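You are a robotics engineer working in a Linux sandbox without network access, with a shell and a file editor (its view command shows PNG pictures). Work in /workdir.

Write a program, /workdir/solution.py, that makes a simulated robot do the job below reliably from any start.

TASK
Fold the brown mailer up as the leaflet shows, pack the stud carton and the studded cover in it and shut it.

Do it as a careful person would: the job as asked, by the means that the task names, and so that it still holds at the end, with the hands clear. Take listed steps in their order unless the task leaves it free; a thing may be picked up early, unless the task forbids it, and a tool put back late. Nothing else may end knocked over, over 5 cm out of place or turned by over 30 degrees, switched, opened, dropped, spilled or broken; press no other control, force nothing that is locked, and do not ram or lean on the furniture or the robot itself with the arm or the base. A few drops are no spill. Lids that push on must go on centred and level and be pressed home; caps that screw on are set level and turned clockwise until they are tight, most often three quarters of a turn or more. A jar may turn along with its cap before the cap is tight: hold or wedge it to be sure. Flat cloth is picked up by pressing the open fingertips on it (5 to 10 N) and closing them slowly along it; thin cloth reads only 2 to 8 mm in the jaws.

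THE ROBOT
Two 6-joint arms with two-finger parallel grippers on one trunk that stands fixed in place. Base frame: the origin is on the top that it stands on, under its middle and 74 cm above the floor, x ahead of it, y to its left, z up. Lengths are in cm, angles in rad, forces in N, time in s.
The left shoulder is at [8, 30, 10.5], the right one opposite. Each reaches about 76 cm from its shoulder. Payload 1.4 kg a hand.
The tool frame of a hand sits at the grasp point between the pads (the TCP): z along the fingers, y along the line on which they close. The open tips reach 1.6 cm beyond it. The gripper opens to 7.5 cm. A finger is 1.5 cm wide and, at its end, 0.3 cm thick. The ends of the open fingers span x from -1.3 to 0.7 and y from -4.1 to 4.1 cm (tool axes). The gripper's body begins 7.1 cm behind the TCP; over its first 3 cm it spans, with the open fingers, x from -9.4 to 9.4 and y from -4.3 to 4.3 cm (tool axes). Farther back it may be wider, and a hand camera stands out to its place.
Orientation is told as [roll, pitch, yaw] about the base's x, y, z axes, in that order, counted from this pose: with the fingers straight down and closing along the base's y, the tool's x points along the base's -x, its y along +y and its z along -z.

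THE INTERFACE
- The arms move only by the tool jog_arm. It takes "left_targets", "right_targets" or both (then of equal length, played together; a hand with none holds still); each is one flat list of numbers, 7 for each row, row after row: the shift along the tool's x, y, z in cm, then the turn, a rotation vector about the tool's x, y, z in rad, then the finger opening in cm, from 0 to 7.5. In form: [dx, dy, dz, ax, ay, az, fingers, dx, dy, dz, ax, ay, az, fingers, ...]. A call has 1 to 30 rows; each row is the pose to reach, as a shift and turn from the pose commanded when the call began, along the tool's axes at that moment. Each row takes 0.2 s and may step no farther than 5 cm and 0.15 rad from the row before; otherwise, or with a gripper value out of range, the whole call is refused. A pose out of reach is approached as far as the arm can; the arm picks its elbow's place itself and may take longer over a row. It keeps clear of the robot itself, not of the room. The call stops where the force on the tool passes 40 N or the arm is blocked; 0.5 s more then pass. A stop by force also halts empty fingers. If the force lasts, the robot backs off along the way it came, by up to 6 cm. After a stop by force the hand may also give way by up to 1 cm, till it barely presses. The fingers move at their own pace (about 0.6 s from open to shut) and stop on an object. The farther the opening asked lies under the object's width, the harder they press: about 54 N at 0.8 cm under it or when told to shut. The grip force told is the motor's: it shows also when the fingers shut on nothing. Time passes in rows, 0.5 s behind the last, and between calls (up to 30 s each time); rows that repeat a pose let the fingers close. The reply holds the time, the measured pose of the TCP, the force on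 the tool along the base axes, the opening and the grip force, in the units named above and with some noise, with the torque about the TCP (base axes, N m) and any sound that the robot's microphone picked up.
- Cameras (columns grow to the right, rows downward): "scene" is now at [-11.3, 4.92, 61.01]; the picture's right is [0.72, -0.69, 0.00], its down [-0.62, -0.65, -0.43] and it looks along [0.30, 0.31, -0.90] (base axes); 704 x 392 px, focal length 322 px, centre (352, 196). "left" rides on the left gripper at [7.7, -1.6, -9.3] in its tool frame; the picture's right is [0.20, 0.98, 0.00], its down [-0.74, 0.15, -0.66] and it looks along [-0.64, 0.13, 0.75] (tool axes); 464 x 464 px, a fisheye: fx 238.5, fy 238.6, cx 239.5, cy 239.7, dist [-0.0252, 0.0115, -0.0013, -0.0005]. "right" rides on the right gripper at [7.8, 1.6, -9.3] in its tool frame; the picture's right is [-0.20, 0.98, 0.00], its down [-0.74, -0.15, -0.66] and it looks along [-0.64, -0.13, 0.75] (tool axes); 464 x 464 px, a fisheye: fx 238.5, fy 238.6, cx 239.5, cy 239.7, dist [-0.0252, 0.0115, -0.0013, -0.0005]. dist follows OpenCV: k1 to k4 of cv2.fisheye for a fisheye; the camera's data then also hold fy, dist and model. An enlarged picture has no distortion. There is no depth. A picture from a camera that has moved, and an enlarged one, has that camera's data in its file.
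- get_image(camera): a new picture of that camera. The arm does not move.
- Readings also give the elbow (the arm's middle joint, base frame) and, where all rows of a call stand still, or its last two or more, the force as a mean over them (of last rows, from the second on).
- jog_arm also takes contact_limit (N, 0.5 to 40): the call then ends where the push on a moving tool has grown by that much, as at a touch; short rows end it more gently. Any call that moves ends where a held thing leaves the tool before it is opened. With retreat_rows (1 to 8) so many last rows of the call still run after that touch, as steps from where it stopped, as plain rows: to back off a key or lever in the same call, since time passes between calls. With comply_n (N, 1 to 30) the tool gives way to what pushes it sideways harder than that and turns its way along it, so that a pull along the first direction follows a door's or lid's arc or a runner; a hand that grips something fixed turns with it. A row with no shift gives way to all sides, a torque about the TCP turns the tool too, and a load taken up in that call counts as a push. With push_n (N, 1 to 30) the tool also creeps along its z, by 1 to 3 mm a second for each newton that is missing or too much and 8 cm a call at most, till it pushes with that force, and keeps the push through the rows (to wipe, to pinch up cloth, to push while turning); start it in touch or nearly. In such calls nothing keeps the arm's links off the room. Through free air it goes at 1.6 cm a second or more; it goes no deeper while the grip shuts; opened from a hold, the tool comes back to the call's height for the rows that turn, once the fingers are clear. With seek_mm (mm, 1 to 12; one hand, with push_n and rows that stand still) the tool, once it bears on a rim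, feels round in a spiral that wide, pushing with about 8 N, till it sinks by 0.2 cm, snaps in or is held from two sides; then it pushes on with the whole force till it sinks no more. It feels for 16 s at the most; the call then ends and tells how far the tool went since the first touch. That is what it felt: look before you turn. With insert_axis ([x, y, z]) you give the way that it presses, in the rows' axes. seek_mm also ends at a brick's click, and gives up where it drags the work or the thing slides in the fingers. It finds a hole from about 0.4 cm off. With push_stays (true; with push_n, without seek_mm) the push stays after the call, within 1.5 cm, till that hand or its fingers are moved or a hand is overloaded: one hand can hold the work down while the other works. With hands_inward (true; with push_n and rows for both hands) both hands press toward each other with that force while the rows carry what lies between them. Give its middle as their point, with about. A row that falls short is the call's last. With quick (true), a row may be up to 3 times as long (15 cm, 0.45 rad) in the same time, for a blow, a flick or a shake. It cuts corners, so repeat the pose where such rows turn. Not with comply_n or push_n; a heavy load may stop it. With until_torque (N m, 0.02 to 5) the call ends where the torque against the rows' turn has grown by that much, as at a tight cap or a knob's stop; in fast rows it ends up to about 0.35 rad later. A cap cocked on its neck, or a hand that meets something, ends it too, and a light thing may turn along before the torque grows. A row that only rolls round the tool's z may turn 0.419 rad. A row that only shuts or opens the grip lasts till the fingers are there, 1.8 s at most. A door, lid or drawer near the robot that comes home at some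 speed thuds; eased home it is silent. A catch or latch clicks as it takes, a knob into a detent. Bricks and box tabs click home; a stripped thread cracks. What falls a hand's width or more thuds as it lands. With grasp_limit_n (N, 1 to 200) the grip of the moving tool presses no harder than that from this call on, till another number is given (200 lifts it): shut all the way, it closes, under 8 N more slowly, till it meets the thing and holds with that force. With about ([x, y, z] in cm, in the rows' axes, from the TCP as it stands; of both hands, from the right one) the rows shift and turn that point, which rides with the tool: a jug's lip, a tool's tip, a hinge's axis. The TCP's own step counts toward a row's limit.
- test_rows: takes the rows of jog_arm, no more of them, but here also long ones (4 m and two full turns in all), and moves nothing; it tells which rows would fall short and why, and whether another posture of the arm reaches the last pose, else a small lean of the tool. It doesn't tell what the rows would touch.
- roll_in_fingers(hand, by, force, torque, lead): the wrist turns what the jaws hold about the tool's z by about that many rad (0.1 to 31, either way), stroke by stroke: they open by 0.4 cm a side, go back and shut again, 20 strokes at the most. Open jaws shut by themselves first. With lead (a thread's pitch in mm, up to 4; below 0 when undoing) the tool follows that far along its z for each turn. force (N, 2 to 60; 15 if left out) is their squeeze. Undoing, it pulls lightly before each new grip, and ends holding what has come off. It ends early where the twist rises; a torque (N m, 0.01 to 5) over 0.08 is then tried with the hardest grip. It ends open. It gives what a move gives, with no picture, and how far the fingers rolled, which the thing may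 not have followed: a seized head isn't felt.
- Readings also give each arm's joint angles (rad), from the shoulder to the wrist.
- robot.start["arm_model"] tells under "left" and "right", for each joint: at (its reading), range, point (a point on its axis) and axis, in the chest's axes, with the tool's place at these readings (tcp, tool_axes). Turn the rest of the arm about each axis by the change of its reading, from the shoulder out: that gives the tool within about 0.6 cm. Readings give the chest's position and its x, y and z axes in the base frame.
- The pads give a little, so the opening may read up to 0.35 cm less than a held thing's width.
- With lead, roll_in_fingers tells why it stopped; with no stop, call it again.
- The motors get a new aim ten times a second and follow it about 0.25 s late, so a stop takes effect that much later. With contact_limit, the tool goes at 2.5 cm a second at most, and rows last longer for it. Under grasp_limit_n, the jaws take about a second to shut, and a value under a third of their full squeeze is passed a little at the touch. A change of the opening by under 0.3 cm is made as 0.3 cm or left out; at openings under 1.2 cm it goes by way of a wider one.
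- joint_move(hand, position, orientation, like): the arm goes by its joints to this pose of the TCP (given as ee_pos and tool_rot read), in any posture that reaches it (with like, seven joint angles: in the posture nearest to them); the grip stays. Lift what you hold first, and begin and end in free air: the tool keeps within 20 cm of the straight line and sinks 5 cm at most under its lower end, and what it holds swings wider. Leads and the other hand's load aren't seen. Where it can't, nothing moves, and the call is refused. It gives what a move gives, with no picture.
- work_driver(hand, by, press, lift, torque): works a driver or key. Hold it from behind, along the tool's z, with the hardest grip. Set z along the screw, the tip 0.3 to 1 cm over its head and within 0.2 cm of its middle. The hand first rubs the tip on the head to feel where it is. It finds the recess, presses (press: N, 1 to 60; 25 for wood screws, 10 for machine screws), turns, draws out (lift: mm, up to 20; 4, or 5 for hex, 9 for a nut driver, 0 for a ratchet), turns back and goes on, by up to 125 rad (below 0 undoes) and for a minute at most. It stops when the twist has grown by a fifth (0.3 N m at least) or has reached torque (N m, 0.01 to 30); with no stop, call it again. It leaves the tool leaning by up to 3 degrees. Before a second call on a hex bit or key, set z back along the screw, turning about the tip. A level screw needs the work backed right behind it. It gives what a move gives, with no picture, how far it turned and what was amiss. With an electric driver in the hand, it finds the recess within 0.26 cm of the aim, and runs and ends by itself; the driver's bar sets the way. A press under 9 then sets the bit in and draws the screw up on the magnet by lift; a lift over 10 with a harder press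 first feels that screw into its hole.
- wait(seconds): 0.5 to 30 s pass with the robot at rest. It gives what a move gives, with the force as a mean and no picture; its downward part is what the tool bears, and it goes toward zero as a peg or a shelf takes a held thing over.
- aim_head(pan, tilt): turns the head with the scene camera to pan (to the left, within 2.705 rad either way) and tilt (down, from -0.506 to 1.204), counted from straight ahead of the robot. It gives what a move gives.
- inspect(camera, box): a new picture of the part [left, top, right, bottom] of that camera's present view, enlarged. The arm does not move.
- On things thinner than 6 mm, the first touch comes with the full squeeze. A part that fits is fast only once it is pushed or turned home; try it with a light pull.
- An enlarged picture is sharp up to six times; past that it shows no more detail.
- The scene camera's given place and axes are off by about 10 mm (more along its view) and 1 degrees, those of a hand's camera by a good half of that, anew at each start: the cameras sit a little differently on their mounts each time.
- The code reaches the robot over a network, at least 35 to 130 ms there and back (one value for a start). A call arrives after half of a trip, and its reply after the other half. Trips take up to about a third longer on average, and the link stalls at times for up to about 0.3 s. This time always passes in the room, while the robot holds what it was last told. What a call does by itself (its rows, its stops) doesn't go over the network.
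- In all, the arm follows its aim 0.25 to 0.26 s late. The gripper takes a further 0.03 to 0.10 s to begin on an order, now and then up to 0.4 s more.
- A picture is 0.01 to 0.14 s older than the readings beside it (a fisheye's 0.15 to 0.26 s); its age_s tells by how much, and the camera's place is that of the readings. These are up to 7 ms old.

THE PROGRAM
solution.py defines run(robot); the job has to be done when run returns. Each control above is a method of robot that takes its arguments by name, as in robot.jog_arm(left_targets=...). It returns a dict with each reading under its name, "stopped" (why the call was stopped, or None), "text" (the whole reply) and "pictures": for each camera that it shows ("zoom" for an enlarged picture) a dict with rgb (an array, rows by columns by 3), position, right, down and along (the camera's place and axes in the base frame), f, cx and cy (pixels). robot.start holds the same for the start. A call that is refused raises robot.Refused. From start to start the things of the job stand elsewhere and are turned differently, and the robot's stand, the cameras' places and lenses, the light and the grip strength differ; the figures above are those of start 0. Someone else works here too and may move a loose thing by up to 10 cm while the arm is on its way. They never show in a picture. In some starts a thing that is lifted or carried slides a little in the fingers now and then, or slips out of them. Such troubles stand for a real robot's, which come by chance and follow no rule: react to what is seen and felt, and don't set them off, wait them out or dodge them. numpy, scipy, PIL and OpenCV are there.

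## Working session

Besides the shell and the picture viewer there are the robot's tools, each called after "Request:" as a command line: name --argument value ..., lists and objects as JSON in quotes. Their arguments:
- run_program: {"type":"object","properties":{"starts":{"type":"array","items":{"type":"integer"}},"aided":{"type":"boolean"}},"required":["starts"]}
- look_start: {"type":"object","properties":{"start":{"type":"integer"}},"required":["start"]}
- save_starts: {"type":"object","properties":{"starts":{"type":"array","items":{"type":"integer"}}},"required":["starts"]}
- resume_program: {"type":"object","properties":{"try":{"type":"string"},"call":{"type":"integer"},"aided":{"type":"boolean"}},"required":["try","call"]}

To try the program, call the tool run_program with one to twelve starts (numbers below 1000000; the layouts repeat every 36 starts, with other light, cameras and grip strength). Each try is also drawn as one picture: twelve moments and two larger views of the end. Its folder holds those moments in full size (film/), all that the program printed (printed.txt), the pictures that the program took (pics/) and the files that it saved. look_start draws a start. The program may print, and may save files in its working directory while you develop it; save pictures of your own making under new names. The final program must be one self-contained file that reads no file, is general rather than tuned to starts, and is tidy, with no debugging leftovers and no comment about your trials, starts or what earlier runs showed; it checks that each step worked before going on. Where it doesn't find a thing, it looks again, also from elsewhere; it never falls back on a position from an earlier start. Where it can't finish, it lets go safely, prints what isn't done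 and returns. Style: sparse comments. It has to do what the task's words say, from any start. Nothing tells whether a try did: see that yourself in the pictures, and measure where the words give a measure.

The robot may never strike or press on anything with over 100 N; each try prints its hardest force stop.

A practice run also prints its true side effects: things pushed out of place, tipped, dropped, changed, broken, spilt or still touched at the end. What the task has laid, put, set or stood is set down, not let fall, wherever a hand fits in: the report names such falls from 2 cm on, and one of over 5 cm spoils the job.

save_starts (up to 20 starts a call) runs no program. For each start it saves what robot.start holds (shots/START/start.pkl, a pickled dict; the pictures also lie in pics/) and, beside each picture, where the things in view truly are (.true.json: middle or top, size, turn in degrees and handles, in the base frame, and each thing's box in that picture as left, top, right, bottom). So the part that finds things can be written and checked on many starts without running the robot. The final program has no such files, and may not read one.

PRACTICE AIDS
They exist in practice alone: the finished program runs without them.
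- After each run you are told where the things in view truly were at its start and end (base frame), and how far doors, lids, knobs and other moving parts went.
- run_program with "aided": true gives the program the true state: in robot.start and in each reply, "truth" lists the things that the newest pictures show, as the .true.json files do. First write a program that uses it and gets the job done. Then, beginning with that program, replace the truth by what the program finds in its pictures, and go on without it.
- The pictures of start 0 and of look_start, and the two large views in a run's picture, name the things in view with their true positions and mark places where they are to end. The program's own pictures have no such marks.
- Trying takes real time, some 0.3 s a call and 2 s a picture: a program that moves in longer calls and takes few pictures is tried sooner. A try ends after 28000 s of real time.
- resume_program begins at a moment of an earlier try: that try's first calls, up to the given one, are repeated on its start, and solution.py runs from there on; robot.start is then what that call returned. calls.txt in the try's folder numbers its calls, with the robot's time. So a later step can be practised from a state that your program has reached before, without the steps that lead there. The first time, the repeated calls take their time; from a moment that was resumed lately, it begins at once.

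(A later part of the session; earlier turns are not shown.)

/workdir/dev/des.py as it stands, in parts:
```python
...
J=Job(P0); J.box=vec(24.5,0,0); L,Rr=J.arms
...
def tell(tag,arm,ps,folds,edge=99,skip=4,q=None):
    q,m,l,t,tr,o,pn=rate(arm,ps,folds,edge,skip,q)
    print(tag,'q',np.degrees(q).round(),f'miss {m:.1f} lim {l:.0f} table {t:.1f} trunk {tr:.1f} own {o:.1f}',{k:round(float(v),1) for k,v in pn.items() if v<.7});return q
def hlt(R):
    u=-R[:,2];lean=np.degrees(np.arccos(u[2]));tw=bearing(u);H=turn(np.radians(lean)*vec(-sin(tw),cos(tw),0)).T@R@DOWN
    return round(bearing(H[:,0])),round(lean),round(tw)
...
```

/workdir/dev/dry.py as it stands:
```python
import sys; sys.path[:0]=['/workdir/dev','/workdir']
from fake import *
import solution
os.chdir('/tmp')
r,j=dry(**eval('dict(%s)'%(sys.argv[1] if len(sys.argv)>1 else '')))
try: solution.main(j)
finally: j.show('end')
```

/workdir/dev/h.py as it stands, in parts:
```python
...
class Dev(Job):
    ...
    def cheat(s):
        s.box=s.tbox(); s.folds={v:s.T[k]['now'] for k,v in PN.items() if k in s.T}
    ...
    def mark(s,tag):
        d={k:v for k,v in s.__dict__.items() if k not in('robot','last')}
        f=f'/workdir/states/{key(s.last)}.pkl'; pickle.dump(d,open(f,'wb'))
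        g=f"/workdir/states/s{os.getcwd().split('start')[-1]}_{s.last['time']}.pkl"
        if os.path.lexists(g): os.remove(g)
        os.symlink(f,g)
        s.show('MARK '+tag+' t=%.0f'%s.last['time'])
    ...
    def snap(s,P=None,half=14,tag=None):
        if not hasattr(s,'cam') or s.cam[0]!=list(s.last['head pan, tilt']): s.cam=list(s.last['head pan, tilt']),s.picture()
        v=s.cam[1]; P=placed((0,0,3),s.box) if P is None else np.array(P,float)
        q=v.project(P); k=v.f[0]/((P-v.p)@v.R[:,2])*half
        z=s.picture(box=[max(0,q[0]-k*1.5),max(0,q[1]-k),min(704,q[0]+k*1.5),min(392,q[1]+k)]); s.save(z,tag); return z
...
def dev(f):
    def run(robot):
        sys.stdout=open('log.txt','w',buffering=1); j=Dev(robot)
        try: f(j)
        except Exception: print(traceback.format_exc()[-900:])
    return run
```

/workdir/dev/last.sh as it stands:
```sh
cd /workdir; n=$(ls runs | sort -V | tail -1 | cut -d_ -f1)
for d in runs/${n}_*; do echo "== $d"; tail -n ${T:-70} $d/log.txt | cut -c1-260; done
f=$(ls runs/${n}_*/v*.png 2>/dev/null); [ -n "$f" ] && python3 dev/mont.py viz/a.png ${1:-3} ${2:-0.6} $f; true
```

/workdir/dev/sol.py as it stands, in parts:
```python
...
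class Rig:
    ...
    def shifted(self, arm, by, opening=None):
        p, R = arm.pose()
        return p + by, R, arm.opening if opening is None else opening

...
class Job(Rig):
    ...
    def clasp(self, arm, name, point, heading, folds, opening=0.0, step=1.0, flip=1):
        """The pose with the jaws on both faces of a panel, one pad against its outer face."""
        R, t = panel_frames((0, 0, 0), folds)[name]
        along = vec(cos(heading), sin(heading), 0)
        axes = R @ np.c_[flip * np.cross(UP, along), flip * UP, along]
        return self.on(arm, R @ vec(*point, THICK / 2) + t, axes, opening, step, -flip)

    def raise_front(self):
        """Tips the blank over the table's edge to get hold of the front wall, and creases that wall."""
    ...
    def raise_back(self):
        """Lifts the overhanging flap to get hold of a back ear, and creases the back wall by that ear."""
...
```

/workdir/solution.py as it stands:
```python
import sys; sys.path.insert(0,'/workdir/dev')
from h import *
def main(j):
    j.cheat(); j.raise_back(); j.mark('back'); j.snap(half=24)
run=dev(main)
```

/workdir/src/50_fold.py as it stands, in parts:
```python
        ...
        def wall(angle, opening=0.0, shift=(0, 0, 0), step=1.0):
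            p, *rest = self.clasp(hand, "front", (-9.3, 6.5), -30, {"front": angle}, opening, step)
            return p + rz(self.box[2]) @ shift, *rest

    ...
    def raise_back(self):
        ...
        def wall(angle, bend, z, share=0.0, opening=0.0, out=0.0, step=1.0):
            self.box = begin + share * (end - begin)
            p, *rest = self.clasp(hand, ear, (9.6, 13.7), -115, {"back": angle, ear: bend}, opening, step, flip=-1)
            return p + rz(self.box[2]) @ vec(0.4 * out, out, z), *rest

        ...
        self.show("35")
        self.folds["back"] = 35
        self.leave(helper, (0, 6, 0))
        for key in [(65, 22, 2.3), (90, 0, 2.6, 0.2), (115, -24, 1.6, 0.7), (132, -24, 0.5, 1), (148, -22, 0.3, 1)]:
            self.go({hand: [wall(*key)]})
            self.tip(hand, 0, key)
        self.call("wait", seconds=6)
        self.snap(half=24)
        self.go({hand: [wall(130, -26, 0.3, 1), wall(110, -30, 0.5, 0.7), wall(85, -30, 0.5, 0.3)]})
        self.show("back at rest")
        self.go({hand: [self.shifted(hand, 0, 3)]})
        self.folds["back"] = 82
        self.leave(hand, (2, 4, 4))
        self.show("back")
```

```bash
cd /workdir; cat dev/fake.py dev/des.py dev/s_prep.py dev/mont.py
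```

```text
# rough offline stand-in for the robot (own MuJoCo model), for dry runs and move design
import mujoco, pickle, copy
from h import *
from mont import mont
S0=pickle.load(open('/workdir/shots/0/start.pkl','rb'))
def f(v,s=.01): return ' '.join('%.6g'%(x*s) for x in np.ravel(v))
class Fake:
    class Refused(Exception): pass
    def __init__(s,box=(23,0,0),mu=0.5,muf=0.72,items=((19,47,67),(2,53,-77)),angles={},edge=37,low=0,homes=None):
        s.A={h:Arm(h,S0) for h in('left','right')};mesh=[]
        def M(v,extra=''):
            mesh.append(f'<mesh name="m{len(mesh)}" vertex="{f(v)}"/>');return f'<geom type="mesh" mesh="m{len(mesh)-1}" {extra}/>'
        def B(lo,hi,extra=''): return f'<geom type="box" pos="{f((vec(*lo)+hi)/2)}" size="{f(abs(vec(*hi)-lo)/2)}" {extra}/>'
        C=lambda n:f'name="{n}" class="card"'
        R_=lambda n,x0,x1,y0,y1:B((x0,y0,0),(x1,y1,.3),C(n))
        P_=lambda n,pts:M([(x,y,z) for x,y in pts for z in(0,.3)],C(n))
        def J(n,p,ax,L,g,kids=''): return f'<body name="{n}"><joint name="{n}" pos="{f([*p,.15])}" axis="{f(ax,1)}" stiffness="{.0046*L}" damping="{.0003*L}" armature="2e-5" range="{-140 if n[1:] in("FE","BE","WG") else low} 140" solreflimit="0.004 1"/>{g}{kids}</body>'
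        LR=(('l',1),('r',-1))
        def ears(t,e): return ''.join(J(c+t,(0,10.49*g),(g,0,0),5.5,P_(c+t,[(e*x,g*y) for x,y in[(12.05,10.5),(11.8,13.74),(10.46,16.24),(6.88,16.24),(6.48,15.85),(6.48,10.5)]])) for c,g in LR)
        wings=''.join(J(c+'WG',(0,9.7*g),(g,0,0),11,P_(c+'WG',[(x,g*y) for x,y in[(12.6,9.7),(12.75,10.67),(13.35,11.8),(14.25,12.7),(15.9,13.85),(17.65,14.85),(21.8,14.85),(23.62,9.7)]])) for c,g in LR)
        flap=J('FLAP',(24.26,0),(0,-1,0),18.4,P_('FLAP',[(x,g*y) for g in(1,-1) for x,y in[(24.26,9.22),(27.5,9.22),(28.6,8.93),(29.4,8.12),(29.7,7)]]))
        sides=''.join(J(c+'OW',(0,10.83*g),(g,0,0),12.3,R_(c+'OW',-6.24,6.24,10.83*g,16.94*g),J(c+'WT',(0,16.94*g),(g,0,0),11.8,R_(c+'WT',-5.9,5.9,16.94*g,17.6*g),J(c+'IW',(0,17.6*g),(g,0,0),11.8,R_(c+'IW',-5.75,5.75,17.6*g,23.5*g)))) for c,g in LR)
        body=f'<body name="box" pos="{f([box[0],box[1],0])}" euler="0 0 {box[2]}"><freejoint/>'+R_('floor',-6.15,6.15,-10.83,10.83)+J('FW',(-6.15,0),(0,1,0),21,R_('FW',-12.28,-6.15,-10.49,10.49),ears('FE',-1))+J('BW',(6.15,0),(0,-1,0),21,R_('BW',6.15,12.24,-10.49,10.49),ears('BE',1)+J('LID',(12.24,0),(0,-1,0),19.4,R_('LID',12.24,24.26,-9.7,9.7),wings+flap))+sides+'</body>'
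        for n,it,sz,col in zip(('carton','cover'),items,((8.5,5,2),(7.8,5.4,1.8)),('.1 .25 .7 1','.9 .9 .9 1')):
            body+=f'<body name="{n}" pos="{f([it[0],it[1],sz[2]/2+(it[3] if len(it)>3 else 0)])}" euler="0 0 {it[2]}"><freejoint/><geom name="{n}" type="box" size="{f(sz,.005)}" mass=".04" rgba="{col}" friction=".5"/></body>'
        act='';eq=''
        for h,a in s.A.items():
            c=h[0];T=lambda v:(np.array(v,float)-TIP)@a.R0.T+a.p0
            G=lambda n:f'name="{c}.{n}" contype="{4 if c=="l" else 8}" conaffinity="{11 if c=="l" else 7}" friction="{muf}" rgba=".15 .15 .15 1" mass=".1" condim="4"'
            bx=lambda x,y,z:T([(i,j,k) for i in x for j in y for k in z])
            cap=lambda p,q,r,n:f'<geom type="capsule" fromto="{f([p,q])}" size="{r/100}" {G(n)}/>'
            p=a.points
            ax=a.axes;knee=p[2]+.06*(p[3]-p[2])+.22*np.cross(p[3]-p[2],ax[2]);hub=p[5]+3.7*ax[5]
            g=[cap(p[0],p[1],3,'sh'),cap(p[1],p[2],3.4,'upper'),cap(p[2],knee,4.5,'elbow')+cap(knee,p[3],3.4,'fore'),cap(p[3],hub,3.4,'w1')+cap(hub,hub+7.7*ax[4],3.3,'wm'),cap(hub,p[5],2.9,'w2'),
               M(bx((-9.6,.5),(-4.3,4.3),(-8.7,-6.6)),G('palm'))+cap(T([-4.45,0,-10]),T([-4.45,0,-14]),2.9,'motor')+M(bx((7,9.6),(-1.7*a.side-1.3,-1.7*a.side+1.3),(-12.3,-9.6)),G('cam'))+cap(T([-2,0,-12.4]),T([7,-1.6*a.side,-11.3]),.6,'stalk')]
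            for i in range(6):
                body+=f'<body gravcomp="1"><joint name="{c}{i}" pos="{f(p[i])}" axis="{f(a.axes[i],1)}" damping="{[5,5,5,1.5,1.5,1][i]}" armature=".03" frictionloss="{[.35,.63,.84,.1,.16,.07][i]}" solimpfriction=".99 .999 .001"/>{g[i]}'
                act+=f'<position joint="{c}{i}" kp="{[80,80,80,20,20,10][i]}"/>'
            for k,sg in enumerate((1,-1)):
                sec=[(-.65,1.6,.3),(-4.1,-2.3,1.35),(-6,-3.7,2.1),(-10.2,-5.3,2.9),(-10.2,-6.6,2.9)]
                v=''.join(M(T([(x,sg*y,z) for x0,z,t in sec[u:u+2] for x in(.55,x0) for y in(0,t)]),G("f%d%s"%(k,"'"*u)).replace('mass=".1"','mass=".025"')) for u in range(4))
                body+=f'<body gravcomp="1"><joint name="{c}f{k}" type="slide" axis="{f(a.R0[:,1]*sg,1)}" damping="300" range="0 .0375"/>{v}</body>'
            act+=f'<position joint="{c}f0" kp="20000" forcerange="-100 100"/>';eq+=f'<joint joint1="{c}f0" joint2="{c}f1" solref=".004 1" solimp=".99 .999 .001"/>'
            body+='</body>'*6
        for c in 'lr':
            for n in('OW','WT','IW'): eq+=f'<joint name="e{c}{n}" joint1="{c}{n}" polycoef="1.5708 0 0 0 0" active="false" solref=".01 1"/>'
        s.m=m=mujoco.MjModel.from_xml_string(f'<mujoco><option timestep=".002" integrator="implicitfast" cone="elliptic" impratio="3"/><default><geom solref=".004 1" solimp=".95 .99 .001"/><default class="card"><geom density="90" friction="{mu}" rgba=".8 .62 .42 1"/></default></default><asset>{"".join(mesh)}</asset><worldbody>'+B((-30,-70,-3),(edge,80,0),f'name="table" friction=".7" rgba=".62 .62 .64 1"')+f'<geom name="trunk" type="cylinder" size=".025 .25" pos="0 0 .25" contype="2" conaffinity="0" rgba=".1 .1 .1 1"/><geom type="plane" pos="0 0 -.74" size="3 3 1" rgba=".5 .5 .5 1"/>{body}</worldbody><equality>{eq}</equality><actuator>{act}</actuator></mujoco>')
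        s.d=d=mujoco.MjData(m);s.N=[n for n in SH.values() if n!='box'];s.ix=np.array([m.joint(n).qposadr[0] for n in s.N])
        for n,v in angles.items():
            v=v if isinstance(v,tuple) else (v,v);i=m.joint(n).qposadr[0];d.qpos[i],m.qpos_spring[i]=np.radians(v)
        s.q={};s.cmd={};s.op={}
        for k,(h,a) in enumerate(s.A.items()):
            s.q[h]=a.zero.copy() if not homes else a.solve(*Job.rest_pose(None,a)[:2])[0]
            s.cmd[h]=a.chain(s.q[h])[:2];s.op[h]=7.5;i=m.joint(h[0]+'0').qposadr[0];d.qpos[i:i+6]=d.ctrl[7*k:7*k+6]=s.q[h]-a.zero;d.qpos[i+6:i+8]=d.ctrl[7*k+6]=.0375
        s.head=[0,1.1];s.hits={};s.film=[];s.every=None;s.sound='';mujoco.mj_forward(m,d);s.step(.2,d.ctrl.copy())
        s.start={**s.reply(),'arm_model':S0['arm_model'],'time':0}
    def step(s,T,ctrl):
        m,d=s.m,s.d;c0=d.ctrl.copy();n=int(round(T/.02));F=np.zeros(6)
        for i in range(n):
            d.ctrl[:]=c0+(ctrl-c0)*(i+1)/n;mujoco.mj_step(m,d,10)
            th=d.qpos[s.ix];r=m.qpos_spring[s.ix];r=np.where(th>r,np.maximum(r,.55*(th-.122)),np.minimum(r,th+.384));r+=np.maximum(.63*(th-.122)-r,0)*.02/3*(th>r);m.qpos_spring[s.ix]=r
            for c in 'lr':
                a=np.cumsum([d.joint(c+n).qpos[0] for n in('OW','WT','IW')])
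                if abs(10.83+np.cos(a)@[6.11,.66,5.9]-10.2)<.2 and abs(a[2]-4.71)<.15 and not d.eq_active[m.equality(f'e{c}OW').id]:
                    s.sound='click'
                    for n_ in('OW','WT','IW'): d.eq_active[m.equality(f'e{c}{n_}').id]=1
            if i%3==0:
                for k in np.nonzero((m.geom_contype[d.contact.geom]>2).any(1))[0]:
                    mujoco.mj_contactForce(m,d,int(k),F);key='/'.join(sorted((m.geom(int(g)).name for g in d.contact.geom[k]),key=lambda x:'.' not in x));s.hits[key]=max(s.hits.get(key,0),F[0])
            if s.every and round(d.time/.02)%round(s.every/.02)==0: s.film.append((d.time,d.qpos.copy()))
    def reply(s):
        d=s.d;r={'stopped':None,'text':s.sound,'time':round(d.time,2),'chest position':S0['chest position'],'head pan, tilt':s.head};s.sound=''
        for h,a in s.A.items():
            i=s.m.joint(h[0]+'0').qposadr[0];q=d.qpos[i:i+6]+a.zero;p,R=a.chain(q)[:2]
            r.update({h+'_joint angles':np.insert(q,2,0),h+'_ee_pos':p-R@TIP,h+'_tool_rot':Rotation.from_matrix(R@DOWN).as_euler('xyz'),h+'_opening':round(100*(d.qpos[i+6]+d.qpos[i+7]),2),h+'_ft_force':[0,0,0]})
        r['truth']=[{'name':n,'now':round(np.degrees(d.joint(n).qpos[0]),1)} for n in s.N]
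        for n,b,o in(('box','box',-90),('stud carton','carton',0),('studded cover','cover',0)):
            R=d.body(b).xmat.reshape(3,3);r['truth'].append({'name':n,'centre':(d.body(b).xpos*100).round(1),'yaw':round(bearing(R[:,0])+o,1),'tilt':round(np.degrees(np.arccos(min(1,R[2,2]))))})
        return r
    def jog_arm(s,left_targets=None,right_targets=None,grasp_limit_n=None,**k):
        T={h:np.reshape(t,(-1,7)) for h,t in(('left',left_targets),('right',right_targets)) if t is not None};c0=dict(s.cmd)
        for h,t in T.items():
            z=np.vstack([np.zeros(7),t]);Rs=Rotation.from_rotvec(z[:,3:6])
            if norm(np.diff(z[:,:3],axis=0)).max()>5 or (Rs[:-1].inv()*Rs[1:]).magnitude().max()>.15 or len(t)>30: raise s.Refused('step')
            if grasp_limit_n: s.m.actuator_forcerange[6+7*(h=='right')]=vec(-2,2)*min(grasp_limit_n,50)
        for i in range(len(t)):
            ctrl=s.d.ctrl.copy()
            for h,t in T.items():
                a=s.A[h];p0,R0=c0[h];R=R0@turn(t[i,3:6]);p=p0+R0@(t[i,:3]-TIP)+R@TIP;s.cmd[h]=p,R
                s.q[h],_=a.solve(p,R,s.q[h]);o=7*(h=='right');ctrl[o:o+6]=s.q[h]-a.zero;ctrl[o+6]=t[i,6]/200
            s.step(.2,ctrl)
        s.step(.5,ctrl);return s.reply()
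    def test_rows(s,**k): return {'stopped':None,'text':'ok'}
    def wait(s,seconds): s.step(seconds,s.d.ctrl.copy());return s.reply()
    def aim_head(s,pan,tilt): s.head=[pan,tilt];return s.reply()
    def render(s,p,R,rays,d=None):
        d=d or s.d;h,w=rays.shape[:2];v=unit(rays)@R.T;g=np.zeros(h*w,np.int32);t=np.zeros(h*w);n=np.zeros(h*w*3)
        mujoco.mj_multiRay(s.m,d,np.array(p,float)/100,v.ravel(),None,1,-1,g,t,n,h*w,5.)
        n=n.reshape(-1,3);sh=.55+.3*np.abs(n@unit([-.3,.4,.85]))+.15*np.abs((n*v.reshape(-1,3)).sum(1))
        return (s.m.geom_rgba[g,:3]*sh[:,None]*255*(g>=0)[:,None]).astype(np.uint8).reshape(h,w,3),g.reshape(h,w)
    def get_image(s,camera,box=None):
        if camera=='scene':
            R=rz(np.degrees(s.head[0]))@ry(np.degrees(s.head[1]))@np.array([[0,0,1],[-1,0,0],[0,-1,0]]);p=vec(-9.5,0,61);c={'f':300.,'cx':352,'cy':196};w,h=704,392
            if box is not None:
                k=min(704/(box[2]-box[0]),704/(box[3]-box[1]));w,h=int((box[2]-box[0])*k),int((box[3]-box[1])*k);c={'f':300*k,'cx':(352-box[0])*k,'cy':(196-box[1])*k}
            u,v=np.meshgrid(np.arange(w)+.5,np.arange(h)+.5);rays=np.dstack([(u-c['cx'])/c['f'],(v-c['cy'])/c['f'],u*0+1])
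        else:
            a=s.A[camera];c0=S0['pictures'][camera];p0,R0=a.reading(S0);p1,R1=a.reading(s.reply())
            p=p1+R1@R0.T@(c0['position']-p0);R=R1@R0.T@np.c_[c0['right'],c0['down'],c0['along']];c={'f':238.,'cx':232,'cy':232,'model':'fisheye','dist':[0,0,0,0]}
            u,v=np.meshgrid(np.arange(464)-231.5,np.arange(464)-231.5);r=np.hypot(u,v);rays=np.dstack([u/r*np.sin(r/238),v/r*np.sin(r/238),np.cos(r/238)])
            s.m.geom(camera[0]+'.cam').rgba[3]=0
        c.update(rgb=s.render(p,R,rays)[0],position=p,right=R[:,0],down=R[:,1],along=R[:,2]);s.m.geom_rgba[:,3]=1
        return {'stopped':None,'text':'','pictures':{'zoom' if box is not None else camera:c}}
    def inspect(s,camera,box): return s.get_image(camera,box)
    def view(s,az=180,el=40,at=(23,0,5),half=20,size=(300,240),qpos=None):
        d=s.d
        if qpos is not None: d=mujoco.MjData(s.m);d.qpos[:]=qpos;mujoco.mj_forward(s.m,d)
        R=rz(az+180)@ry(el)@np.array([[0,0,1],[-1,0,0],[0,-1,0]]);u,v=np.meshgrid(np.arange(size[0])-size[0]/2,np.arange(size[1])-size[1]/2);F=size[0]/2/half*90
        hide=[s.m.geom(n).id for n in('trunk','l.sh','r.sh','l.upper','r.upper','l.elbow','r.elbow')];c=s.m.geom_rgba.copy();s.m.geom_rgba[s.m.geom_contype==4]=[.4,.6,.9,1];s.m.geom_rgba[s.m.geom_contype==8]=[.5,.8,.5,1];s.m.geom_rgba[hide,3]=0
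        im,g=s.render(vec(*at)-90*R[:,2],R,np.dstack([u/F,v/F,u*0+1]),d);s.m.geom_rgba[:]=c
        im[1:,1:][(g[1:,1:]!=g[:-1,1:])|(g[1:,1:]!=g[1:,:-1])]//=2;return im[...,::-1].copy()
    def strip(s,views,n=8,cols=4,t0=0,t1=1e9,out='/workdir/viz/a.png'):
        F=[x for x in s.film if t0<=x[0]<=t1];F=[F[i] for i in np.linspace(0,len(F)-1,n).astype(int)]
        mont([s.view(qpos=q,**v) for v in views for t,q in F],out,cols,1,['%.1f'%t for v in views for t,q in F])
class Dry(Dev):
    def mark(s,tag): s.show(tag)
    def snap(s,*a,**k): pass
    def save(s,*a,**k): pass
    def show(s,tag=''):
        super().show('t=%.1f '%s.last['time']+tag);h=s.robot.hits
        if h: print('        hits',' '.join(f'{k}:{v:.1f}' for k,v in h.items() if v>.02))
        h.clear()
def dry(**k):
    r=Fake(homes=True,**k);r.every=.2;j=Dry(r);j.cheat();return r,j
from fake import *
import itertools
class P0: start=S0
J=Job(P0); J.box=vec(24.5,0,0); L,Rr=J.arms
def ik(a,pose):
    q,m=a.solve(*pose[:2]); return q,m,np.degrees(np.minimum(q-a.limits[0],a.limits[1]-q).min())
def B(a,pose): return a.balls(ik(a,pose)[0],pose[2])
def gapb(A,C): return (cdist(A[:,:3],C[:,:3])-A[:,3:]-C[:,3]).min()
def trunk(A): return (norm(A[:,:2])-A[:,3]).min()-TRUNK_RADIUS
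def panels(A,folds,skip=2):
    fr=panel_frames(J.box,folds)
    return {n:gapb(A[skip:],lifted(p@fr[n][0].T+fr[n][1],.15)) for n,p in PANEL_POINTS.items()}
def table(b,edge=99):
    dx=b[:,0]-edge;z=b[:,2]
    return (np.where((dx>0)&(z>0),np.hypot(dx,z),np.maximum(dx,z))-b[:,3])
def own(arm,b): return gapb(b[:36],np.array([[*arm.base[:2],z,5] for z in(2,6,10)]))
def rate(arm,ps,folds,edge=99,skip=4,q=None):
    q,m=arm.solve(*ps[:2],q);b=arm.balls(q,ps[2]);pn=panels(b,folds,skip)
    return q,m,np.degrees(np.minimum(q-arm.limits[0],arm.limits[1]-q).min()),table(b,edge)[skip:].min(),trunk(b),own(arm,b),pn
def tell(tag,arm,ps,folds,edge=99,skip=4,q=None):
    q,m,l,t,tr,o,pn=rate(arm,ps,folds,edge,skip,q)
    print(tag,'q',np.degrees(q).round(),f'miss {m:.1f} lim {l:.0f} table {t:.1f} trunk {tr:.1f} own {o:.1f}',{k:round(float(v),1) for k,v in pn.items() if v<.7});return q
def hlt(R):
    u=-R[:,2];lean=np.degrees(np.arccos(u[2]));tw=bearing(u);H=turn(np.radians(lean)*vec(-sin(tw),cos(tw),0)).T@R@DOWN
    return round(bearing(H[:,0])),round(lean),round(tw)
def design(keys,arm=L,edge=99,opening=0,finger=0,skip=4,others=None,R0=None,smooth=1.,want=.8,lim=.4,show=True):
    """keys: (tip, folds, ignore[, extra(R)])"""
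    K=[]
    for k in keys:
        fr=panel_frames(J.box,k[1]);K.append(np.vstack([p@fr[n][0].T+fr[n][1] for n,p in PANEL_POINTS.items() if n not in k[2]]))
    def one(q,i):
        k=keys[i];p,R=arm.pose(q);b=arm.balls(q,opening);H=lambda x:np.maximum(x,0)
        r=[5*(p+finger*opening/2*R[:,1]-placed(k[0],J.box)),8*H(lim-np.minimum(q-arm.limits[0],arm.limits[1]-q)),H(np.where(b[:,3]>2,3,1.)-table(b,edge))[skip:],
           1.5*H(np.minimum(b[:,3]*want,2)-(cdist(b[:,:3],K[i]).min(1)-b[:,3]))[skip:],H(2-(norm(b[:,:2])-b[:,3]-TRUNK_RADIUS)),[H(4-own(arm,b))],[.3*(1+R[2,2])]]
        if others is not None: r.append(H(2.5-((cdist(b[:,:3],others[:,:3])-others[:,3]).min(1)-b[:,3])))
        if len(k)>3: r.append(np.atleast_1d(k[3](R)))
        return np.concatenate(r)
    q=None;Q=[]
    for k in keys: q,_=arm.solve(placed(k[0],J.box),upright(*(R0 or(0,30,90))),q);Q.append(q)
    for it in range(4):
        for i in (range(len(keys)) if it%2==0 else range(len(keys))[::-1]):
            nb=[Q[j] for j in((i-1,) if it==0 else(i-1,i+1)) if 0<=j<len(keys)]
            Q[i]=least_squares(lambda q:np.concatenate([one(q,i)]+[smooth*(q-n) for n in nb]),Q[i] if it or not i else Q[i-1],max_nfev=30).x
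    cost=sum((one(q,i)**2).sum() for i,q in enumerate(Q))
    if show:
        for k,q in zip(keys,Q):
            o=hlt(rz(-J.box[2])@arm.pose(q)[1]);tell(f'{np.round(k[0],1)} {o}',arm,J.on(arm,k[0],upright(*o),opening,1,finger),k[1],edge,skip,q)
        print('cost',round(cost,1))
    return cost,Q
import sys; sys.path.insert(0,'/workdir/dev')
from h import *
def main(j):
    j.rest(); j.locate_blank(); j.show(f'{j.box}')
    for a in j.arms: j.survey(a,5)
    j.calibrate(); j.mark(f'{j.box}'); print(j.left.fit,j.right.fit,j.head_fit,j.res[42:].std(),len(j.sightings),sep='\n')
    j.square_blank()
    for a in j.arms: j.survey(a,7)
    j.calibrate(); j.mark(f'{j.box}'); print(j.left.fit,j.right.fit,j.head_fit,j.res[42:].std(),len(j.sightings),sep='\n')
    j.snap(half=25)
run=dev(main)
import sys, cv2, numpy as np
def mont(files, out, cols=3, scale=1.0, labels=None):
    ims=[cv2.imread(f) if isinstance(f,str) else f for f in files]
    h=max(i.shape[0] for i in ims); w=max(i.shape[1] for i in ims)
    rows=(len(ims)+cols-1)//cols
    M=np.zeros((rows*h,cols*w,3),np.uint8)
    for k,i in enumerate(ims):
        r,c=divmod(k,cols)
        M[r*h:r*h+i.shape[0],c*w:c*w+i.shape[1]]=i
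        l=labels[k] if labels else (files[k].split('/')[-1] if isinstance(files[k],str) else str(k))
        cv2.putText(M,str(l),(c*w+4,r*h+int(16/scale)),0,0.5/scale,(0,255,255),max(1,int(1/scale)))
    if scale!=1: M=cv2.resize(M,None,fx=scale,fy=scale,interpolation=cv2.INTER_AREA)
    cv2.imwrite(out,M)
if __name__=='__main__':
    mont(sys.argv[4:],sys.argv[1],int(sys.argv[2]),float(sys.argv[3]))
```

View /workdir/start0/pics/000_scene.png

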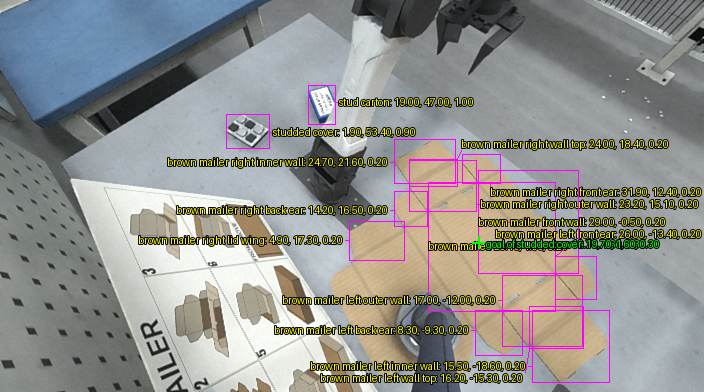

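```bash
cd /workdir; cat > /tmp/a.py <<'E'
import sys; sys.path.insert(0,'/workdir/dev')
from des import *
ear=('back ear',1)
begin=vec(28.6,2.6,0)
for hd in (-115,-105):
  print(hd);q=None
  for (a,b,box) in [(12,38,(27.5,-2,0)),(35,30,(27.5,-2,0)),(65,22,(27.5,-2,0)),(90,0,(27.4,-3.4,1)),(115,-24,(27,-7,3)),(132,-24,(27,-9,4)),(148,-22,(27,-9,4)),(110,-22,(27,-7,3)),(95,-10,(27,-5,2)),(85,0,(27,-3,0)),(85,30,(27,-3,0)),(85,60,(27,-3,0)),(85,90,(27,-3,0))]:
    J.box=vec(*box); fo={'front':83,'back':a,ear:b}
    ps=J.clasp(L,ear,(10,14.2),hd,fo,0,1,-1)
    q=tell(f'{a} {b} {hlt(ps[1])}',L,ps,fo,38,4,q)
E
python3 /tmp/a.py
```

```text
-115
12 38 (-18, 51, 67) q [ 10.  41.  82.  71.  41. -15.] miss 0.0 lim 16 table 3.9 trunk 22.1 own 20.9 {('back ear', 1): 0.7}
35 30 (-32, 52, 84) q [  9.  23. 106.  47.  38. -22.] miss 0.0 lim 35 table 4.8 trunk 22.1 own 16.6 {('back ear', 1): 0.7}
65 22 (-54, 58, 99) q [  9.   3. 131.  19.  36. -31.] miss 0.0 lim 33 table 3.1 trunk 20.4 own 14.2 {('back ear', 1): 0.7}
90 0 (-89, 65, 91) q [  9.   4. 134.  21.  27. -67.] miss 0.0 lim 24 table -0.3 trunk 20.5 own 18.6 {('back ear', 1): 0.7}
115 -24 (-125, 57, 82) q [ 20.   3. 131.  28.  35. -95.] miss 0.0 lim 22 table 2.1 trunk 19.8 own 20.4 {('back ear', 1): 0.7}
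132 -24 (-133, 56, 95) q [ 30.  -9. 147.   2.  47. -87.] miss 0.0 lim 27 table 3.3 trunk 17.8 own 17.4 {('back ear', 1): 0.7}
148 -22 (-140, 59, 106) q [ 37. -15. 162. -21.  59. -87.] miss 0.0 lim 12 table 3.4 trunk 14.8 own 13.9 {('back ear', 1): 0.7}
110 -22 (-120, 59, 81) q [ 19.   5. 128.  30.  32. -92.] miss 0.0 lim 24 table 1.4 trunk 19.8 own 21.2 {('back ear', 1): 0.7}
95 -10 (-101, 64, 84) q [ 12.   8. 128.  30.  27. -80.] miss 0.0 lim 23 table -0.2 trunk 20.5 own 20.9 {('back ear', 1): 0.7}
85 0 (-87, 65, 88) q [  8.   9. 128.  31.  26. -70.] miss 0.0 lim 22 table -0.1 trunk 21.0 own 18.8 {('back ear', 1): 0.7}
85 30 (-57, 63, 118) q [ 19. -17. 157. -14.  53. -19.] miss 0.0 lim 17 table 0.6 trunk 20.8 own 11.1 {('back ear', 1): 0.7}
85 60 (-28, 61, 149) q [ 46. -25. 161. -16. 103.  10.] miss 0.0 lim 12 table 1.2 trunk 15.6 own 11.1 {('back ear', 1): 0.7}
85 90 (0, 60, 180) q [ 65.  -6. 142.   8. 142.  48.] miss 0.0 lim 32 table 1.3 trunk 9.1 own 18.6 {('back ear', 1): 0.7}
-105
12 38 (-13, 51, 80) q [ 8. 31. 98. 52. 39. -5.] miss 0.0 lim 35 table 4.0 trunk 22.1 own 18.7 {('back ear', 1): 0.5}
35 30 (-28, 57, 94) q [  7.  15. 120.  28.  35. -12.] miss 0.0 lim 32 table 4.6 trunk 22.1 own 15.1 {('back ear', 1): 0.5}
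65 22 (-51, 67, 104) q [  6.   1. 143.  -2.  30. -22.] miss 0.0 lim 27 table 0.8 trunk 20.4 own 13.5 {('back ear', 1): 0.5}
90 0 (-89, 75, 91) q [  6.   7. 138.  11.  16. -66.] miss 0.0 lim 13 table -2.8 trunk 21.1 own 18.9 {('back ear', 1): 0.5}
115 -24 (-128, 66, 77) q [  16.   10.  127.   36.   24. -108.] miss 0.0 lim 9 table -0.3 trunk 20.3 own 20.1 {('back ear', 1): 0.5}
132 -24 (-137, 63, 86) q [ 24.  -3. 145.   5.  33. -95.] miss 0.0 lim 22 table 1.2 trunk 19.4 own 17.9 {('back ear', 1): 0.5}
148 -22 (-146, 64, 96) q [ 29.  -9. 160. -19.  42. -94.] miss 0.0 lim 14 table 1.9 trunk 16.3 own 14.4 {('back ear', 1): 0.5}
110 -22 (-123, 68, 77) q [  15.   12.  125.   37.   22. -105.] miss 0.0 lim 12 table -1.0 trunk 20.6 own 20.7 {('back ear', 1): 0.5}
95 -10 (-102, 74, 83) q [  9.  13. 129.  31.  16. -88.] miss 0.0 lim 13 table -2.7 trunk 21.5 own 20.8 {('back ear', 1): 0.5}
85 0 (-86, 75, 89) q [  5.  12. 132.  24.  15. -72.] miss 0.0 lim 12 table -2.7 trunk 21.8 own 18.8 {('back ear', 1): 0.5}
85 30 (-57, 73, 119) q [ 15. -14. 167. -39.  47. -13.] miss 0.0 lim 7 table -1.9 trunk 20.5 own 11.5 {('back ear', 1): 0.5, ('inner', 1): -0.7}
85 60 (-28, 71, 149) q [ 49. -23. 171. -38. 107.   9.] miss 0.0 lim 2 table -1.4 trunk 15.6 own 11.5 {('back ear', 1): 0.5}
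85 90 (0, 70, 180) q [ 70.  -5. 150.  -8. 152.  43.] miss 0.0 lim 24 table -1.3 trunk 7.2 own 17.3 {'front': 0.7, ('back ear', 1): 0.5}
```

```bash
cd /workdir; python3 - <<'E'
s=open('src/50_fold.py').read()
s=s.replace("(9.6, 13.7), -115","(9.3, 14.2), -114")
s=s.replace("[wall(130, -26, 0.3, 1), wall(110, -30, 0.5, 0.7), wall(85, -30, 0.5, 0.3)]","[wall(130, -24, 0.3, 1), wall(112, -24, 0.5, 1), wall(98, -22, 0.8, 1)]")
s=s.replace("self.shifted(hand, 0, 3)","self.shifted(hand, 0, 4)")
open('src/50_fold.py','w').write(s)
E
time python3 dev/dry.py "box=(28.6,2.6,0),edge=38,angles={'FW':83}" 2>&1 | cut -c1-220
```

```text
[1] t=3.7 end box [28.6  2.6  0. ]  FW=83
Traceback (most recent call last):
  File "/workdir/dev/dry.py", line 6, in <module>
    try: solution.main(j)
         ~~~~~~~~~~~~~^^^
  File "/workdir/solution.py", line 4, in main
    j.cheat(); j.raise_back(); j.mark('back'); j.snap(half=24)
               ~~~~~~~~~~~~^^
  File "/workdir/dev/sol.py", line 754, in raise_back
    self.swing({helper: flap(13, 4, 50), hand: wall(12, 45, 3, opening=6, out=6)})
    ~~~~~~~~~~^^^^^^^^^^^^^^^^^^^^^^^^^^^^^^^^^^^^^^^^^^^^^^^^^^^^^^^^^^^^^^^^^^^^
  File "/workdir/dev/sol.py", line 283, in swing
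    raise Failed(f"the {arm.name} arm cannot reach {np.round(p, 1)}")
sol.Failed: the left arm cannot reach [39.2 19.6  8.4]
real	0m0.574s
user	0m0.721s
sys	0m0.042s
```

```bash
cd /workdir; for b in 26 27.5; do python3 dev/dry.py "box=($b,-2,0),edge=38,angles={'FW':83}" 2>&1 | cut -c1-220; done
```

```text
[3] t=11.5 lifted box [26.3 -1.8  1.7] tilt 7 FW=83 BW=7 LID=7 FLAP=2
        hits r.f0/FLAP:0.2
[4] t=13.8 forked box [26.1 -2.   1.9] tilt 9 FW=83 BW=6 lBE=8 LID=6 lWG=-2 FLAP=2
        hits r.f0/FLAP:0.4 l.f0/lBE:0.4 l.f0'/lBE:0.3 l.palm/lWG:0.5
[5] t=17.3 gripped tip [ 8.79 13.43  4.61] F[0, 0, 0] op 0.3 box [26.4 -1.3  2.5] tilt 11 FW=83 BW=4 lBE=40 lOW=2 lWG=34 FLAP=6
        hits l.f0'/lBE:0.1 l.palm/lWG:0.1 r.f0/FLAP:0.6 l.f0/lBE:3.6 l.f0''/lWG:4.9 l.f1/lBE:1.9 l.f1''/lWG:5.3 l.f1'''/lWG:5.3 l.f0'''/lWG:7.5 l.f1'/lWG:3.5
[6] t=18.8 35 box [26.4 -1.3  3.6] tilt 13 FW=83 BW=23 lBE=28 lWG=24
        hits l.f0/lBE:3.3 l.f1/lBE:1.7 l.f0''/lWG:4.9 l.f0'''/lWG:7.3 l.f1'/lWG:3.8 l.f1''/lWG:5.1 l.f1'''/lWG:5.1 r.f0/FLAP:0.7
[9] t=24.9 (65, 22, 2.3) tip [ 6.17 13.96  5.89] F[0, 0, 0] op 0.27 box [27.2 -1.7  7.6] tilt 12 FW=83 BW=54 lBE=15 lWG=13
        hits l.f0/lBE:4.8 l.f1/lBE:4.5 l.f0''/lWG:4.9 l.f0'''/lWG:6.5 l.f1'/lWG:0.6 l.f1''/lWG:5.5 l.f1'''/lWG:5.5
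[10] t=26.6 (90, 0, 2.6, 0.2) tip [ 6.01 14.27  5.86] F[0, 0, 0] op 0.27 box [26.4 -2.4  2.7] tilt 12 FW=83 BW=78 lOW=2
        hits l.f0/lBE:3.7 l.f1/lBE:4.5 l.f0''/lWG:4.6 l.f0'''/lWG:4.7 l.f1''/lWG:4.5 l.f1'''/lWG:4.9
[11] t=28.3 (115, -24, 1.6, 0.7) tip [ 6.11 13.78  5.39] F[0, 0, 0] op 0.27 box [25.1 -4.8 -8.2] tilt 7 FW=83 BW=106 lBE=-14 lWG=-12
        hits l.f0/lBE:3.6 l.f1/lBE:3.7 l.f0''/lWG:4.4 l.f0'''/lWG:4.9 l.f1''/lWG:4.5 l.f1'''/lWG:5.3
[12] t=29.4 (132, -24, 0.5, 1) tip [ 4.94 13.67  4.2 ] F[0, 0, 0] op 0.27 box [24.9 -7.3 -6.6] tilt 3 FW=83 BW=129 lBE=-14 rBE=-3 rOW=2 lWG=-12
        hits l.f0/lBE:2.9 l.f1/lBE:3.4 l.f0''/lWG:4.4 l.f0'''/lWG:4.0 l.f1''/lWG:4.6 l.f1'''/lWG:5.7
[13] t=30.5 (148, -22, 0.3, 1) tip [ 4.05 13.62  3.66] F[0, 0, 0] op 0.29 box [25.2 -8.  -4. ] tilt 5 FW=83 BW=140 lBE=-17 rBE=-10 LID=2 lWG=-14
        hits l.f0/lBE:8.1 l.f1/lBE:6.3 l.f0''/lWG:4.3 l.f0'''/lWG:5.5 l.f1''/lWG:4.2 l.f1'''/lWG:5.9
[15] t=39.2 back at rest box [ 23.1  -5.7 -19.1] tilt 7 FW=83 BW=92 lOW=2
        hits l.f0/lBE:6.4 l.f1/lBE:5.5 l.f0''/lWG:4.6 l.f0'''/lWG:5.4 l.f1''/lWG:3.9 l.f1'''/lWG:6.3
[18] t=46.5 back box [ 23.   -5.6 -18.5]  FW=83 BW=81 lBE=4 lWG=6
        hits l.f0/lBE:0.8 l.f1/lBE:0.7 l.f0''/lWG:0.4 l.f0'''/lWG:0.5 l.f1''/lWG:0.6 l.f1'''/lWG:0.4
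[18] t=46.5 back box [ 23.   -5.6 -18.5]  FW=83 BW=81 lBE=4 lWG=6
[18] t=46.5 end box [ 23.   -5.6 -18.5]  FW=83 BW=81 lBE=4 lWG=6
[3] t=11.9 lifted box [27.8 -1.8  1.7] tilt 7 FW=83 BW=7 LID=7 FLAP=2
        hits r.f0/FLAP:0.2
[4] t=14.2 forked box [27.6 -2.   1.9] tilt 9 FW=83 BW=6 lBE=8 LID=6 lWG=-2 FLAP=2
        hits r.f0/FLAP:0.3 l.f0/lBE:0.5 l.f0'/lBE:0.2 l.palm/lWG:0.1
[5] t=17.7 gripped tip [ 8.78 13.43  4.62] F[0, 0, 0] op 0.3 box [27.8 -1.3  2.5] tilt 11 FW=83 BW=4 lBE=40 lOW=2 lWG=34 FLAP=6
        hits l.f0'/lBE:0.1 l.palm/lWG:0.1 r.f0/FLAP:0.5 l.f0/lBE:3.8 l.f0''/lWG:5.0 l.f1/lBE:1.4 l.f1''/lWG:5.3 l.f1'''/lWG:5.3 l.f0'''/lWG:7.5 l.f1'/lWG:3.5
[6] t=19.2 35 box [27.9 -1.3  3.6] tilt 13 FW=83 BW=23 lBE=28 lWG=24
        hits l.f0/lBE:3.3 l.f1/lBE:1.7 l.f0''/lWG:5.1 l.f0'''/lWG:7.3 l.f1'/lWG:3.8 l.f1''/lWG:5.1 l.f1'''/lWG:5.1 r.f0/FLAP:0.6
[9] t=25.3 (65, 22, 2.3) tip [ 6.17 13.96  5.89] F[0, 0, 0] op 0.27 box [28.6 -1.7  7.4] tilt 12 FW=83 BW=54 lBE=15 lWG=13
        hits l.f0/lBE:4.7 l.f1/lBE:4.2 l.f0''/lWG:5.0 l.f0'''/lWG:6.4 l.f1'/lWG:2.7 l.f1''/lWG:5.3 l.f1'''/lWG:5.3
[10] t=27.0 (90, 0, 2.6, 0.2) tip [ 6.03 14.31  5.86] F[0, 0, 0] op 0.27 box [27.6 -2.3  2.7] tilt 12 FW=83 BW=78 lOW=2
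        hits l.f0/lBE:3.2 l.f1/lBE:4.7 l.f0''/lWG:4.2 l.f0'''/lWG:4.5 l.f1''/lWG:4.5 l.f1'''/lWG:4.8
[11] t=28.7 (115, -24, 1.6, 0.7) tip [ 6.13 13.79  5.4 ] F[0, 0, 0] op 0.27 box [25.7 -4.8 -7.6] tilt 8 FW=83 BW=106 lBE=-14 lWG=-12
        hits l.f0/lBE:3.2 l.f1/lBE:3.0 l.f0''/lWG:4.5 l.f0'''/lWG:4.8 l.f1''/lWG:4.4 l.f1'''/lWG:4.9
[12] t=29.8 (132, -24, 0.5, 1) tip [ 4.99 13.71  4.19] F[0, 0, 0] op 0.27 box [25.2 -7.4 -5.4] tilt 2 FW=83 BW=129 lBE=-16 rBE=-3 rOW=2 lWG=-13
        hits l.f0/lBE:3.0 l.f1/lBE:4.3 l.f0''/lWG:4.3 l.f0'''/lWG:4.3 l.f1''/lWG:4.5 l.f1'''/lWG:5.4
[13] t=30.9 (148, -22, 0.3, 1) tip [ 4.1  13.61  3.71] F[0, 0, 0] op 0.29 box [25.4 -8.  -3.3] tilt 5 FW=83 BW=140 lBE=-17 rBE=-10 LID=2 lWG=-14
        hits l.f0/lBE:8.7 l.f1/lBE:6.6 l.f0''/lWG:3.8 l.f0'''/lWG:3.4 l.f1''/lWG:4.3 l.f1'''/lWG:5.8
[15] t=39.6 back at rest box [ 23.2  -5.7 -18.7] tilt 6 FW=83 BW=92 lOW=2
        hits l.f0/lBE:6.8 l.f1/lBE:5.7 l.f0''/lWG:4.9 l.f0'''/lWG:5.7 l.f1''/lWG:5.5 l.f1'''/lWG:6.2
[18] t=46.9 back box [ 23.1  -5.6 -18.1]  FW=83 BW=81 lBE=4 lWG=6
        hits l.f0/lBE:0.7 l.f1/lBE:0.7 l.f0''/lWG:0.5 l.f0'''/lWG:0.5 l.f1''/lWG:0.6 l.f1'''/lWG:0.4
[18] t=46.9 back box [ 23.1  -5.6 -18.1]  FW=83 BW=81 lBE=4 lWG=6
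[18] t=46.9 end box [ 23.1  -5.6 -18.1]  FW=83 BW=81 lBE=4 lWG=6
```

```bash
cd /workdir; cat > solution.py <<'E'
import sys; sys.path.insert(0,'/workdir/dev')
from h import *
def main(j):
    j.cheat(); s=j.snap; j.snap=lambda *a,**k:0
    j.raise_front(); del j.snap; j.mark('front'); j.cheat()
    j.raise_back(); j.mark('back'); j.snap(half=24)
run=dev(main)
E
```

```text
(no output)
```

Request:
resume_program --try "039_start13" --call 153 --aided true

```text
start 13: the program ran to its end; ended at 403 s after 37 calls; force stops 0; side effects: none; picture: runs/042_start13/film.png
truly, at the start (base frame, cm): brown mailer middle [21.8, 1.4, 0.2], turned 79.0 degrees; stud carton middle [9.1, 60.9, 1.0], turned -2.0 degrees; brown mailer inside top [21.4, 1.5, 0.3], turned 79.0 degrees; studded cover middle [19.3, 36.6, 0.9], turned -129.0 degrees; brown mailer left front ear middle [28.2, -13.3, 0.2], turned to -0.0 degrees (shut 90.0, open 0.0); brown mailer left inner wall middle [17.9, -18.8, 0.2], turned to 0.0 degrees (shut 90.0, open 0.0); brown mailer left wall top middle [18.6, -15.6, 0.2], turned to 0.0 degrees (shut 90.0, open 0.0); brown mailer left outer wall middle [19.2, -12.2, 0.2], turned to 0.0 degrees (shut 90.0, open 0.0); brown mailer front wall middle [30.8, -0.3, 0.2], turned to 0.0 degrees (shut 90.0, open 0.0); brown mailer left back ear middle [10.4, -9.9, 0.2], turned to 0.0 degrees (shut 90.0, open 0.0); brown mailer right inner wall middle [25.6, 21.7, 0.2], turned to 0.0 degrees (shut 90.0, open 0.0); brown mailer back wall middle [12.7, 3.1, 0.2], turned to -0.0 degrees (shut 90.0, open 0.0); brown mailer right front ear middle [33.2, 12.7, 0.2], turned to -0.0 degrees (shut 90.0, open 0.0); brown mailer right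 wall top middle [25.0, 18.4, 0.2], turned to 0.0 degrees (shut 90.0, open 0.0)
truly, at the end (base frame, cm): brown mailer middle [24.2, -6.0, 0.2], turned -104.0 degrees; stud carton middle [9.1, 60.9, 1.0], turned -2.0 degrees; brown mailer inside top [24.6, -6.1, 0.3], turned -104.0 degrees; studded cover middle [19.3, 36.6, 0.9], turned -129.0 degrees; brown mailer right inner wall middle [19.3, -26.0, 0.2], turned to 0.1 degrees (shut 90.0, open 0.0); brown mailer right lid wing middle [29.7, -19.6, 12.1], turned to 0.3 degrees (shut 90.0, open 0.0); brown mailer right wall top middle [20.0, -22.8, 0.2], turned to 0.5 degrees (shut 90.0, open 0.0); brown mailer right back ear middle [27.6, -20.4, 3.0], turned to -1.0 degrees (shut 90.0, open 0.0); brown mailer right outer wall middle [20.9, -19.5, 0.2], turned to 0.0 degrees (shut 90.0, open 0.0); brown mailer right front ear middle [14.6, -17.2, 3.0], turned to -1.0 degrees (shut 90.0, open 0.0); brown mailer left inner wall middle [29.1, 14.1, 0.3], turned to -0.0 degrees (shut 90.0, open 0.0); brown mailer left wall top middle [28.3, 10.8, 0.2], turned to 0.3 degrees (shut 90.0, open 0.0); brown mailer lid middle [32.5, -8.0, 12.0], turned to -0.7 degrees (shut 90.0, open 0.0); brown mailer tuck flap middle [34.3, -8.4, 20.5], turned to 0.0 degrees (shut 90.0, open 0.0); brown mailer left front ear middle [20.9, 8.5, 3.0], turned to -1.0 degrees (shut 90.0, open 0.0); brown mailer back wall middle [30.7, -7.6, 3.2], turned to 78.7 degrees (shut 90.0, open 0.0)
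truly, parts that move: brown mailer left front ear turns from 90 (shut) to 0 (open) degrees: -0 at the start, -8.6 to 0.9 on the way, -1 at the end; brown mailer left inner wall turns from 90 (shut) to 0 (open) degrees: 0 at the start, 0 to 0 on the way, -0 at the end; brown mailer left wall top turns from 90 (shut) to 0 (open) degrees: 0 at the start, 0 to 0.4 on the way, 0.3 at the end; brown mailer left outer wall turns from 90 (shut) to 0 (open) degrees: 0 at the start, 0 to 2.1 on the way, 0.5 at the end; brown mailer front wall turns from 90 (shut) to 0 (open) degrees: 0 at the start, 0 to 140.3 on the way, 81 at the end; brown mailer left back ear turns from 90 (shut) to 0 (open) degrees: 0 at the start, -16.7 to 37.2 on the way, -0 at the end; brown mailer right inner wall turns from 90 (shut) to 0 (open) degrees: 0 at the start, 0 to 0.2 on the way, 0.1 at the end; brown mailer back wall turns from 90 (shut) to 0 (open) degrees: -0 at the start, -0.6 to 139.2 on the way, 78.7 at the end
```

```bash
cd /workdir; sh dev/last.sh 2 0.7
```

```text
== runs/042_start13
nearest state /workdir/states/s13_302.0.pkl 302.1
[157] tipped box [26.3  0.8  0. ] tilt 9 LID=-2
[159] on pad box [26.3  0.8  0. ] tilt 7 LID=-2
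   [160] TIGHT arms 20.5 trunk -0.0
   [160] STOP stopped in row 15 (left hand): the held thing left the tool; the commanded pose is now the measured one
[161] gripped tip [-7.56  6.37  3.59] F[0.1, -0.6, 1.7] op 0.26 box [27.6  0.7  1. ] tilt 4 FW=42 BW=3
   [162] TIGHT arms 23.9 trunk 0.0
   [163] TIGHT arms 29.7 trunk 0.0
[164] over tip [-3.07  6.29  2.9 ] F[-1.1, 0.9, 3.4] op 0.26 box [26.2  0.3 -1. ] tilt 2 FW=140 BW=2 lFE=-9 rFE=-9
[166] front box [26.6 -2.   1. ]  FW=81
[167] MARK front t=354 box [26.6 -2.   1. ]  FW=81
[170] lifted box [26.8 -1.8  2. ] tilt 10 FW=81
[173] forked box [26.7 -2.   3. ] tilt 10 FW=81
[174] gripped tip [ 8.64 13.31  4.49] F[0.7, 0.2, -1.0] op 0.24 box [26.1 -1.9  3. ] tilt 9 FW=81 BW=4 lBE=37
[176] 35 box [25.5 -2.2  6. ] tilt 15 FW=81 BW=16 lBE=27
[179] (65, 22, 2.3) tip [ 5.27 13.8   5.86] F[2.4, 0.6, 2.2] op 0.24 box [25.9 -2.1  7. ] tilt 9 FW=81 BW=51 lBE=17
[180] (90, 0, 2.6, 0.2) tip [ 5.3  14.14  5.89] F[-3.7, -1.1, 0.5] op 0.24 box [25.5 -2.7  1. ] tilt 9 FW=81 BW=76 lOW=2
[181] (115, -24, 1.6, 0.7) tip [ 5.69 13.55  5.89] F[-4.6, 1.8, 0.0] op 0.24 box [ 24.6  -5.  -11. ] tilt 9 FW=81 BW=103 lBE=-10
[182] (132, -24, 0.5, 1) tip [ 4.61 13.49  4.26] F[3.1, 0.7, 1.0] op 0.24 box [25.4 -7.9 -5. ] tilt 2 FW=81 BW=125 lBE=-17 lWG=-5
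[183] (148, -22, 0.3, 1) tip [ 3.88 13.2   4.36] F[1.7, -1.3, 2.9] op 0.24 box [26.  -8.4 -4. ] tilt 6 FW=81 BW=138 lBE=-16 lWG=-2
[186] back at rest box [ 24.2  -5.9 -14. ] tilt 1 FW=81 BW=97 lBE=-4
[189] back box [ 24.2  -6.  -14. ]  FW=81 BW=79
[189] MARK back t=403 box [ 24.2  -6.  -14. ]  FW=81 BW=79
```

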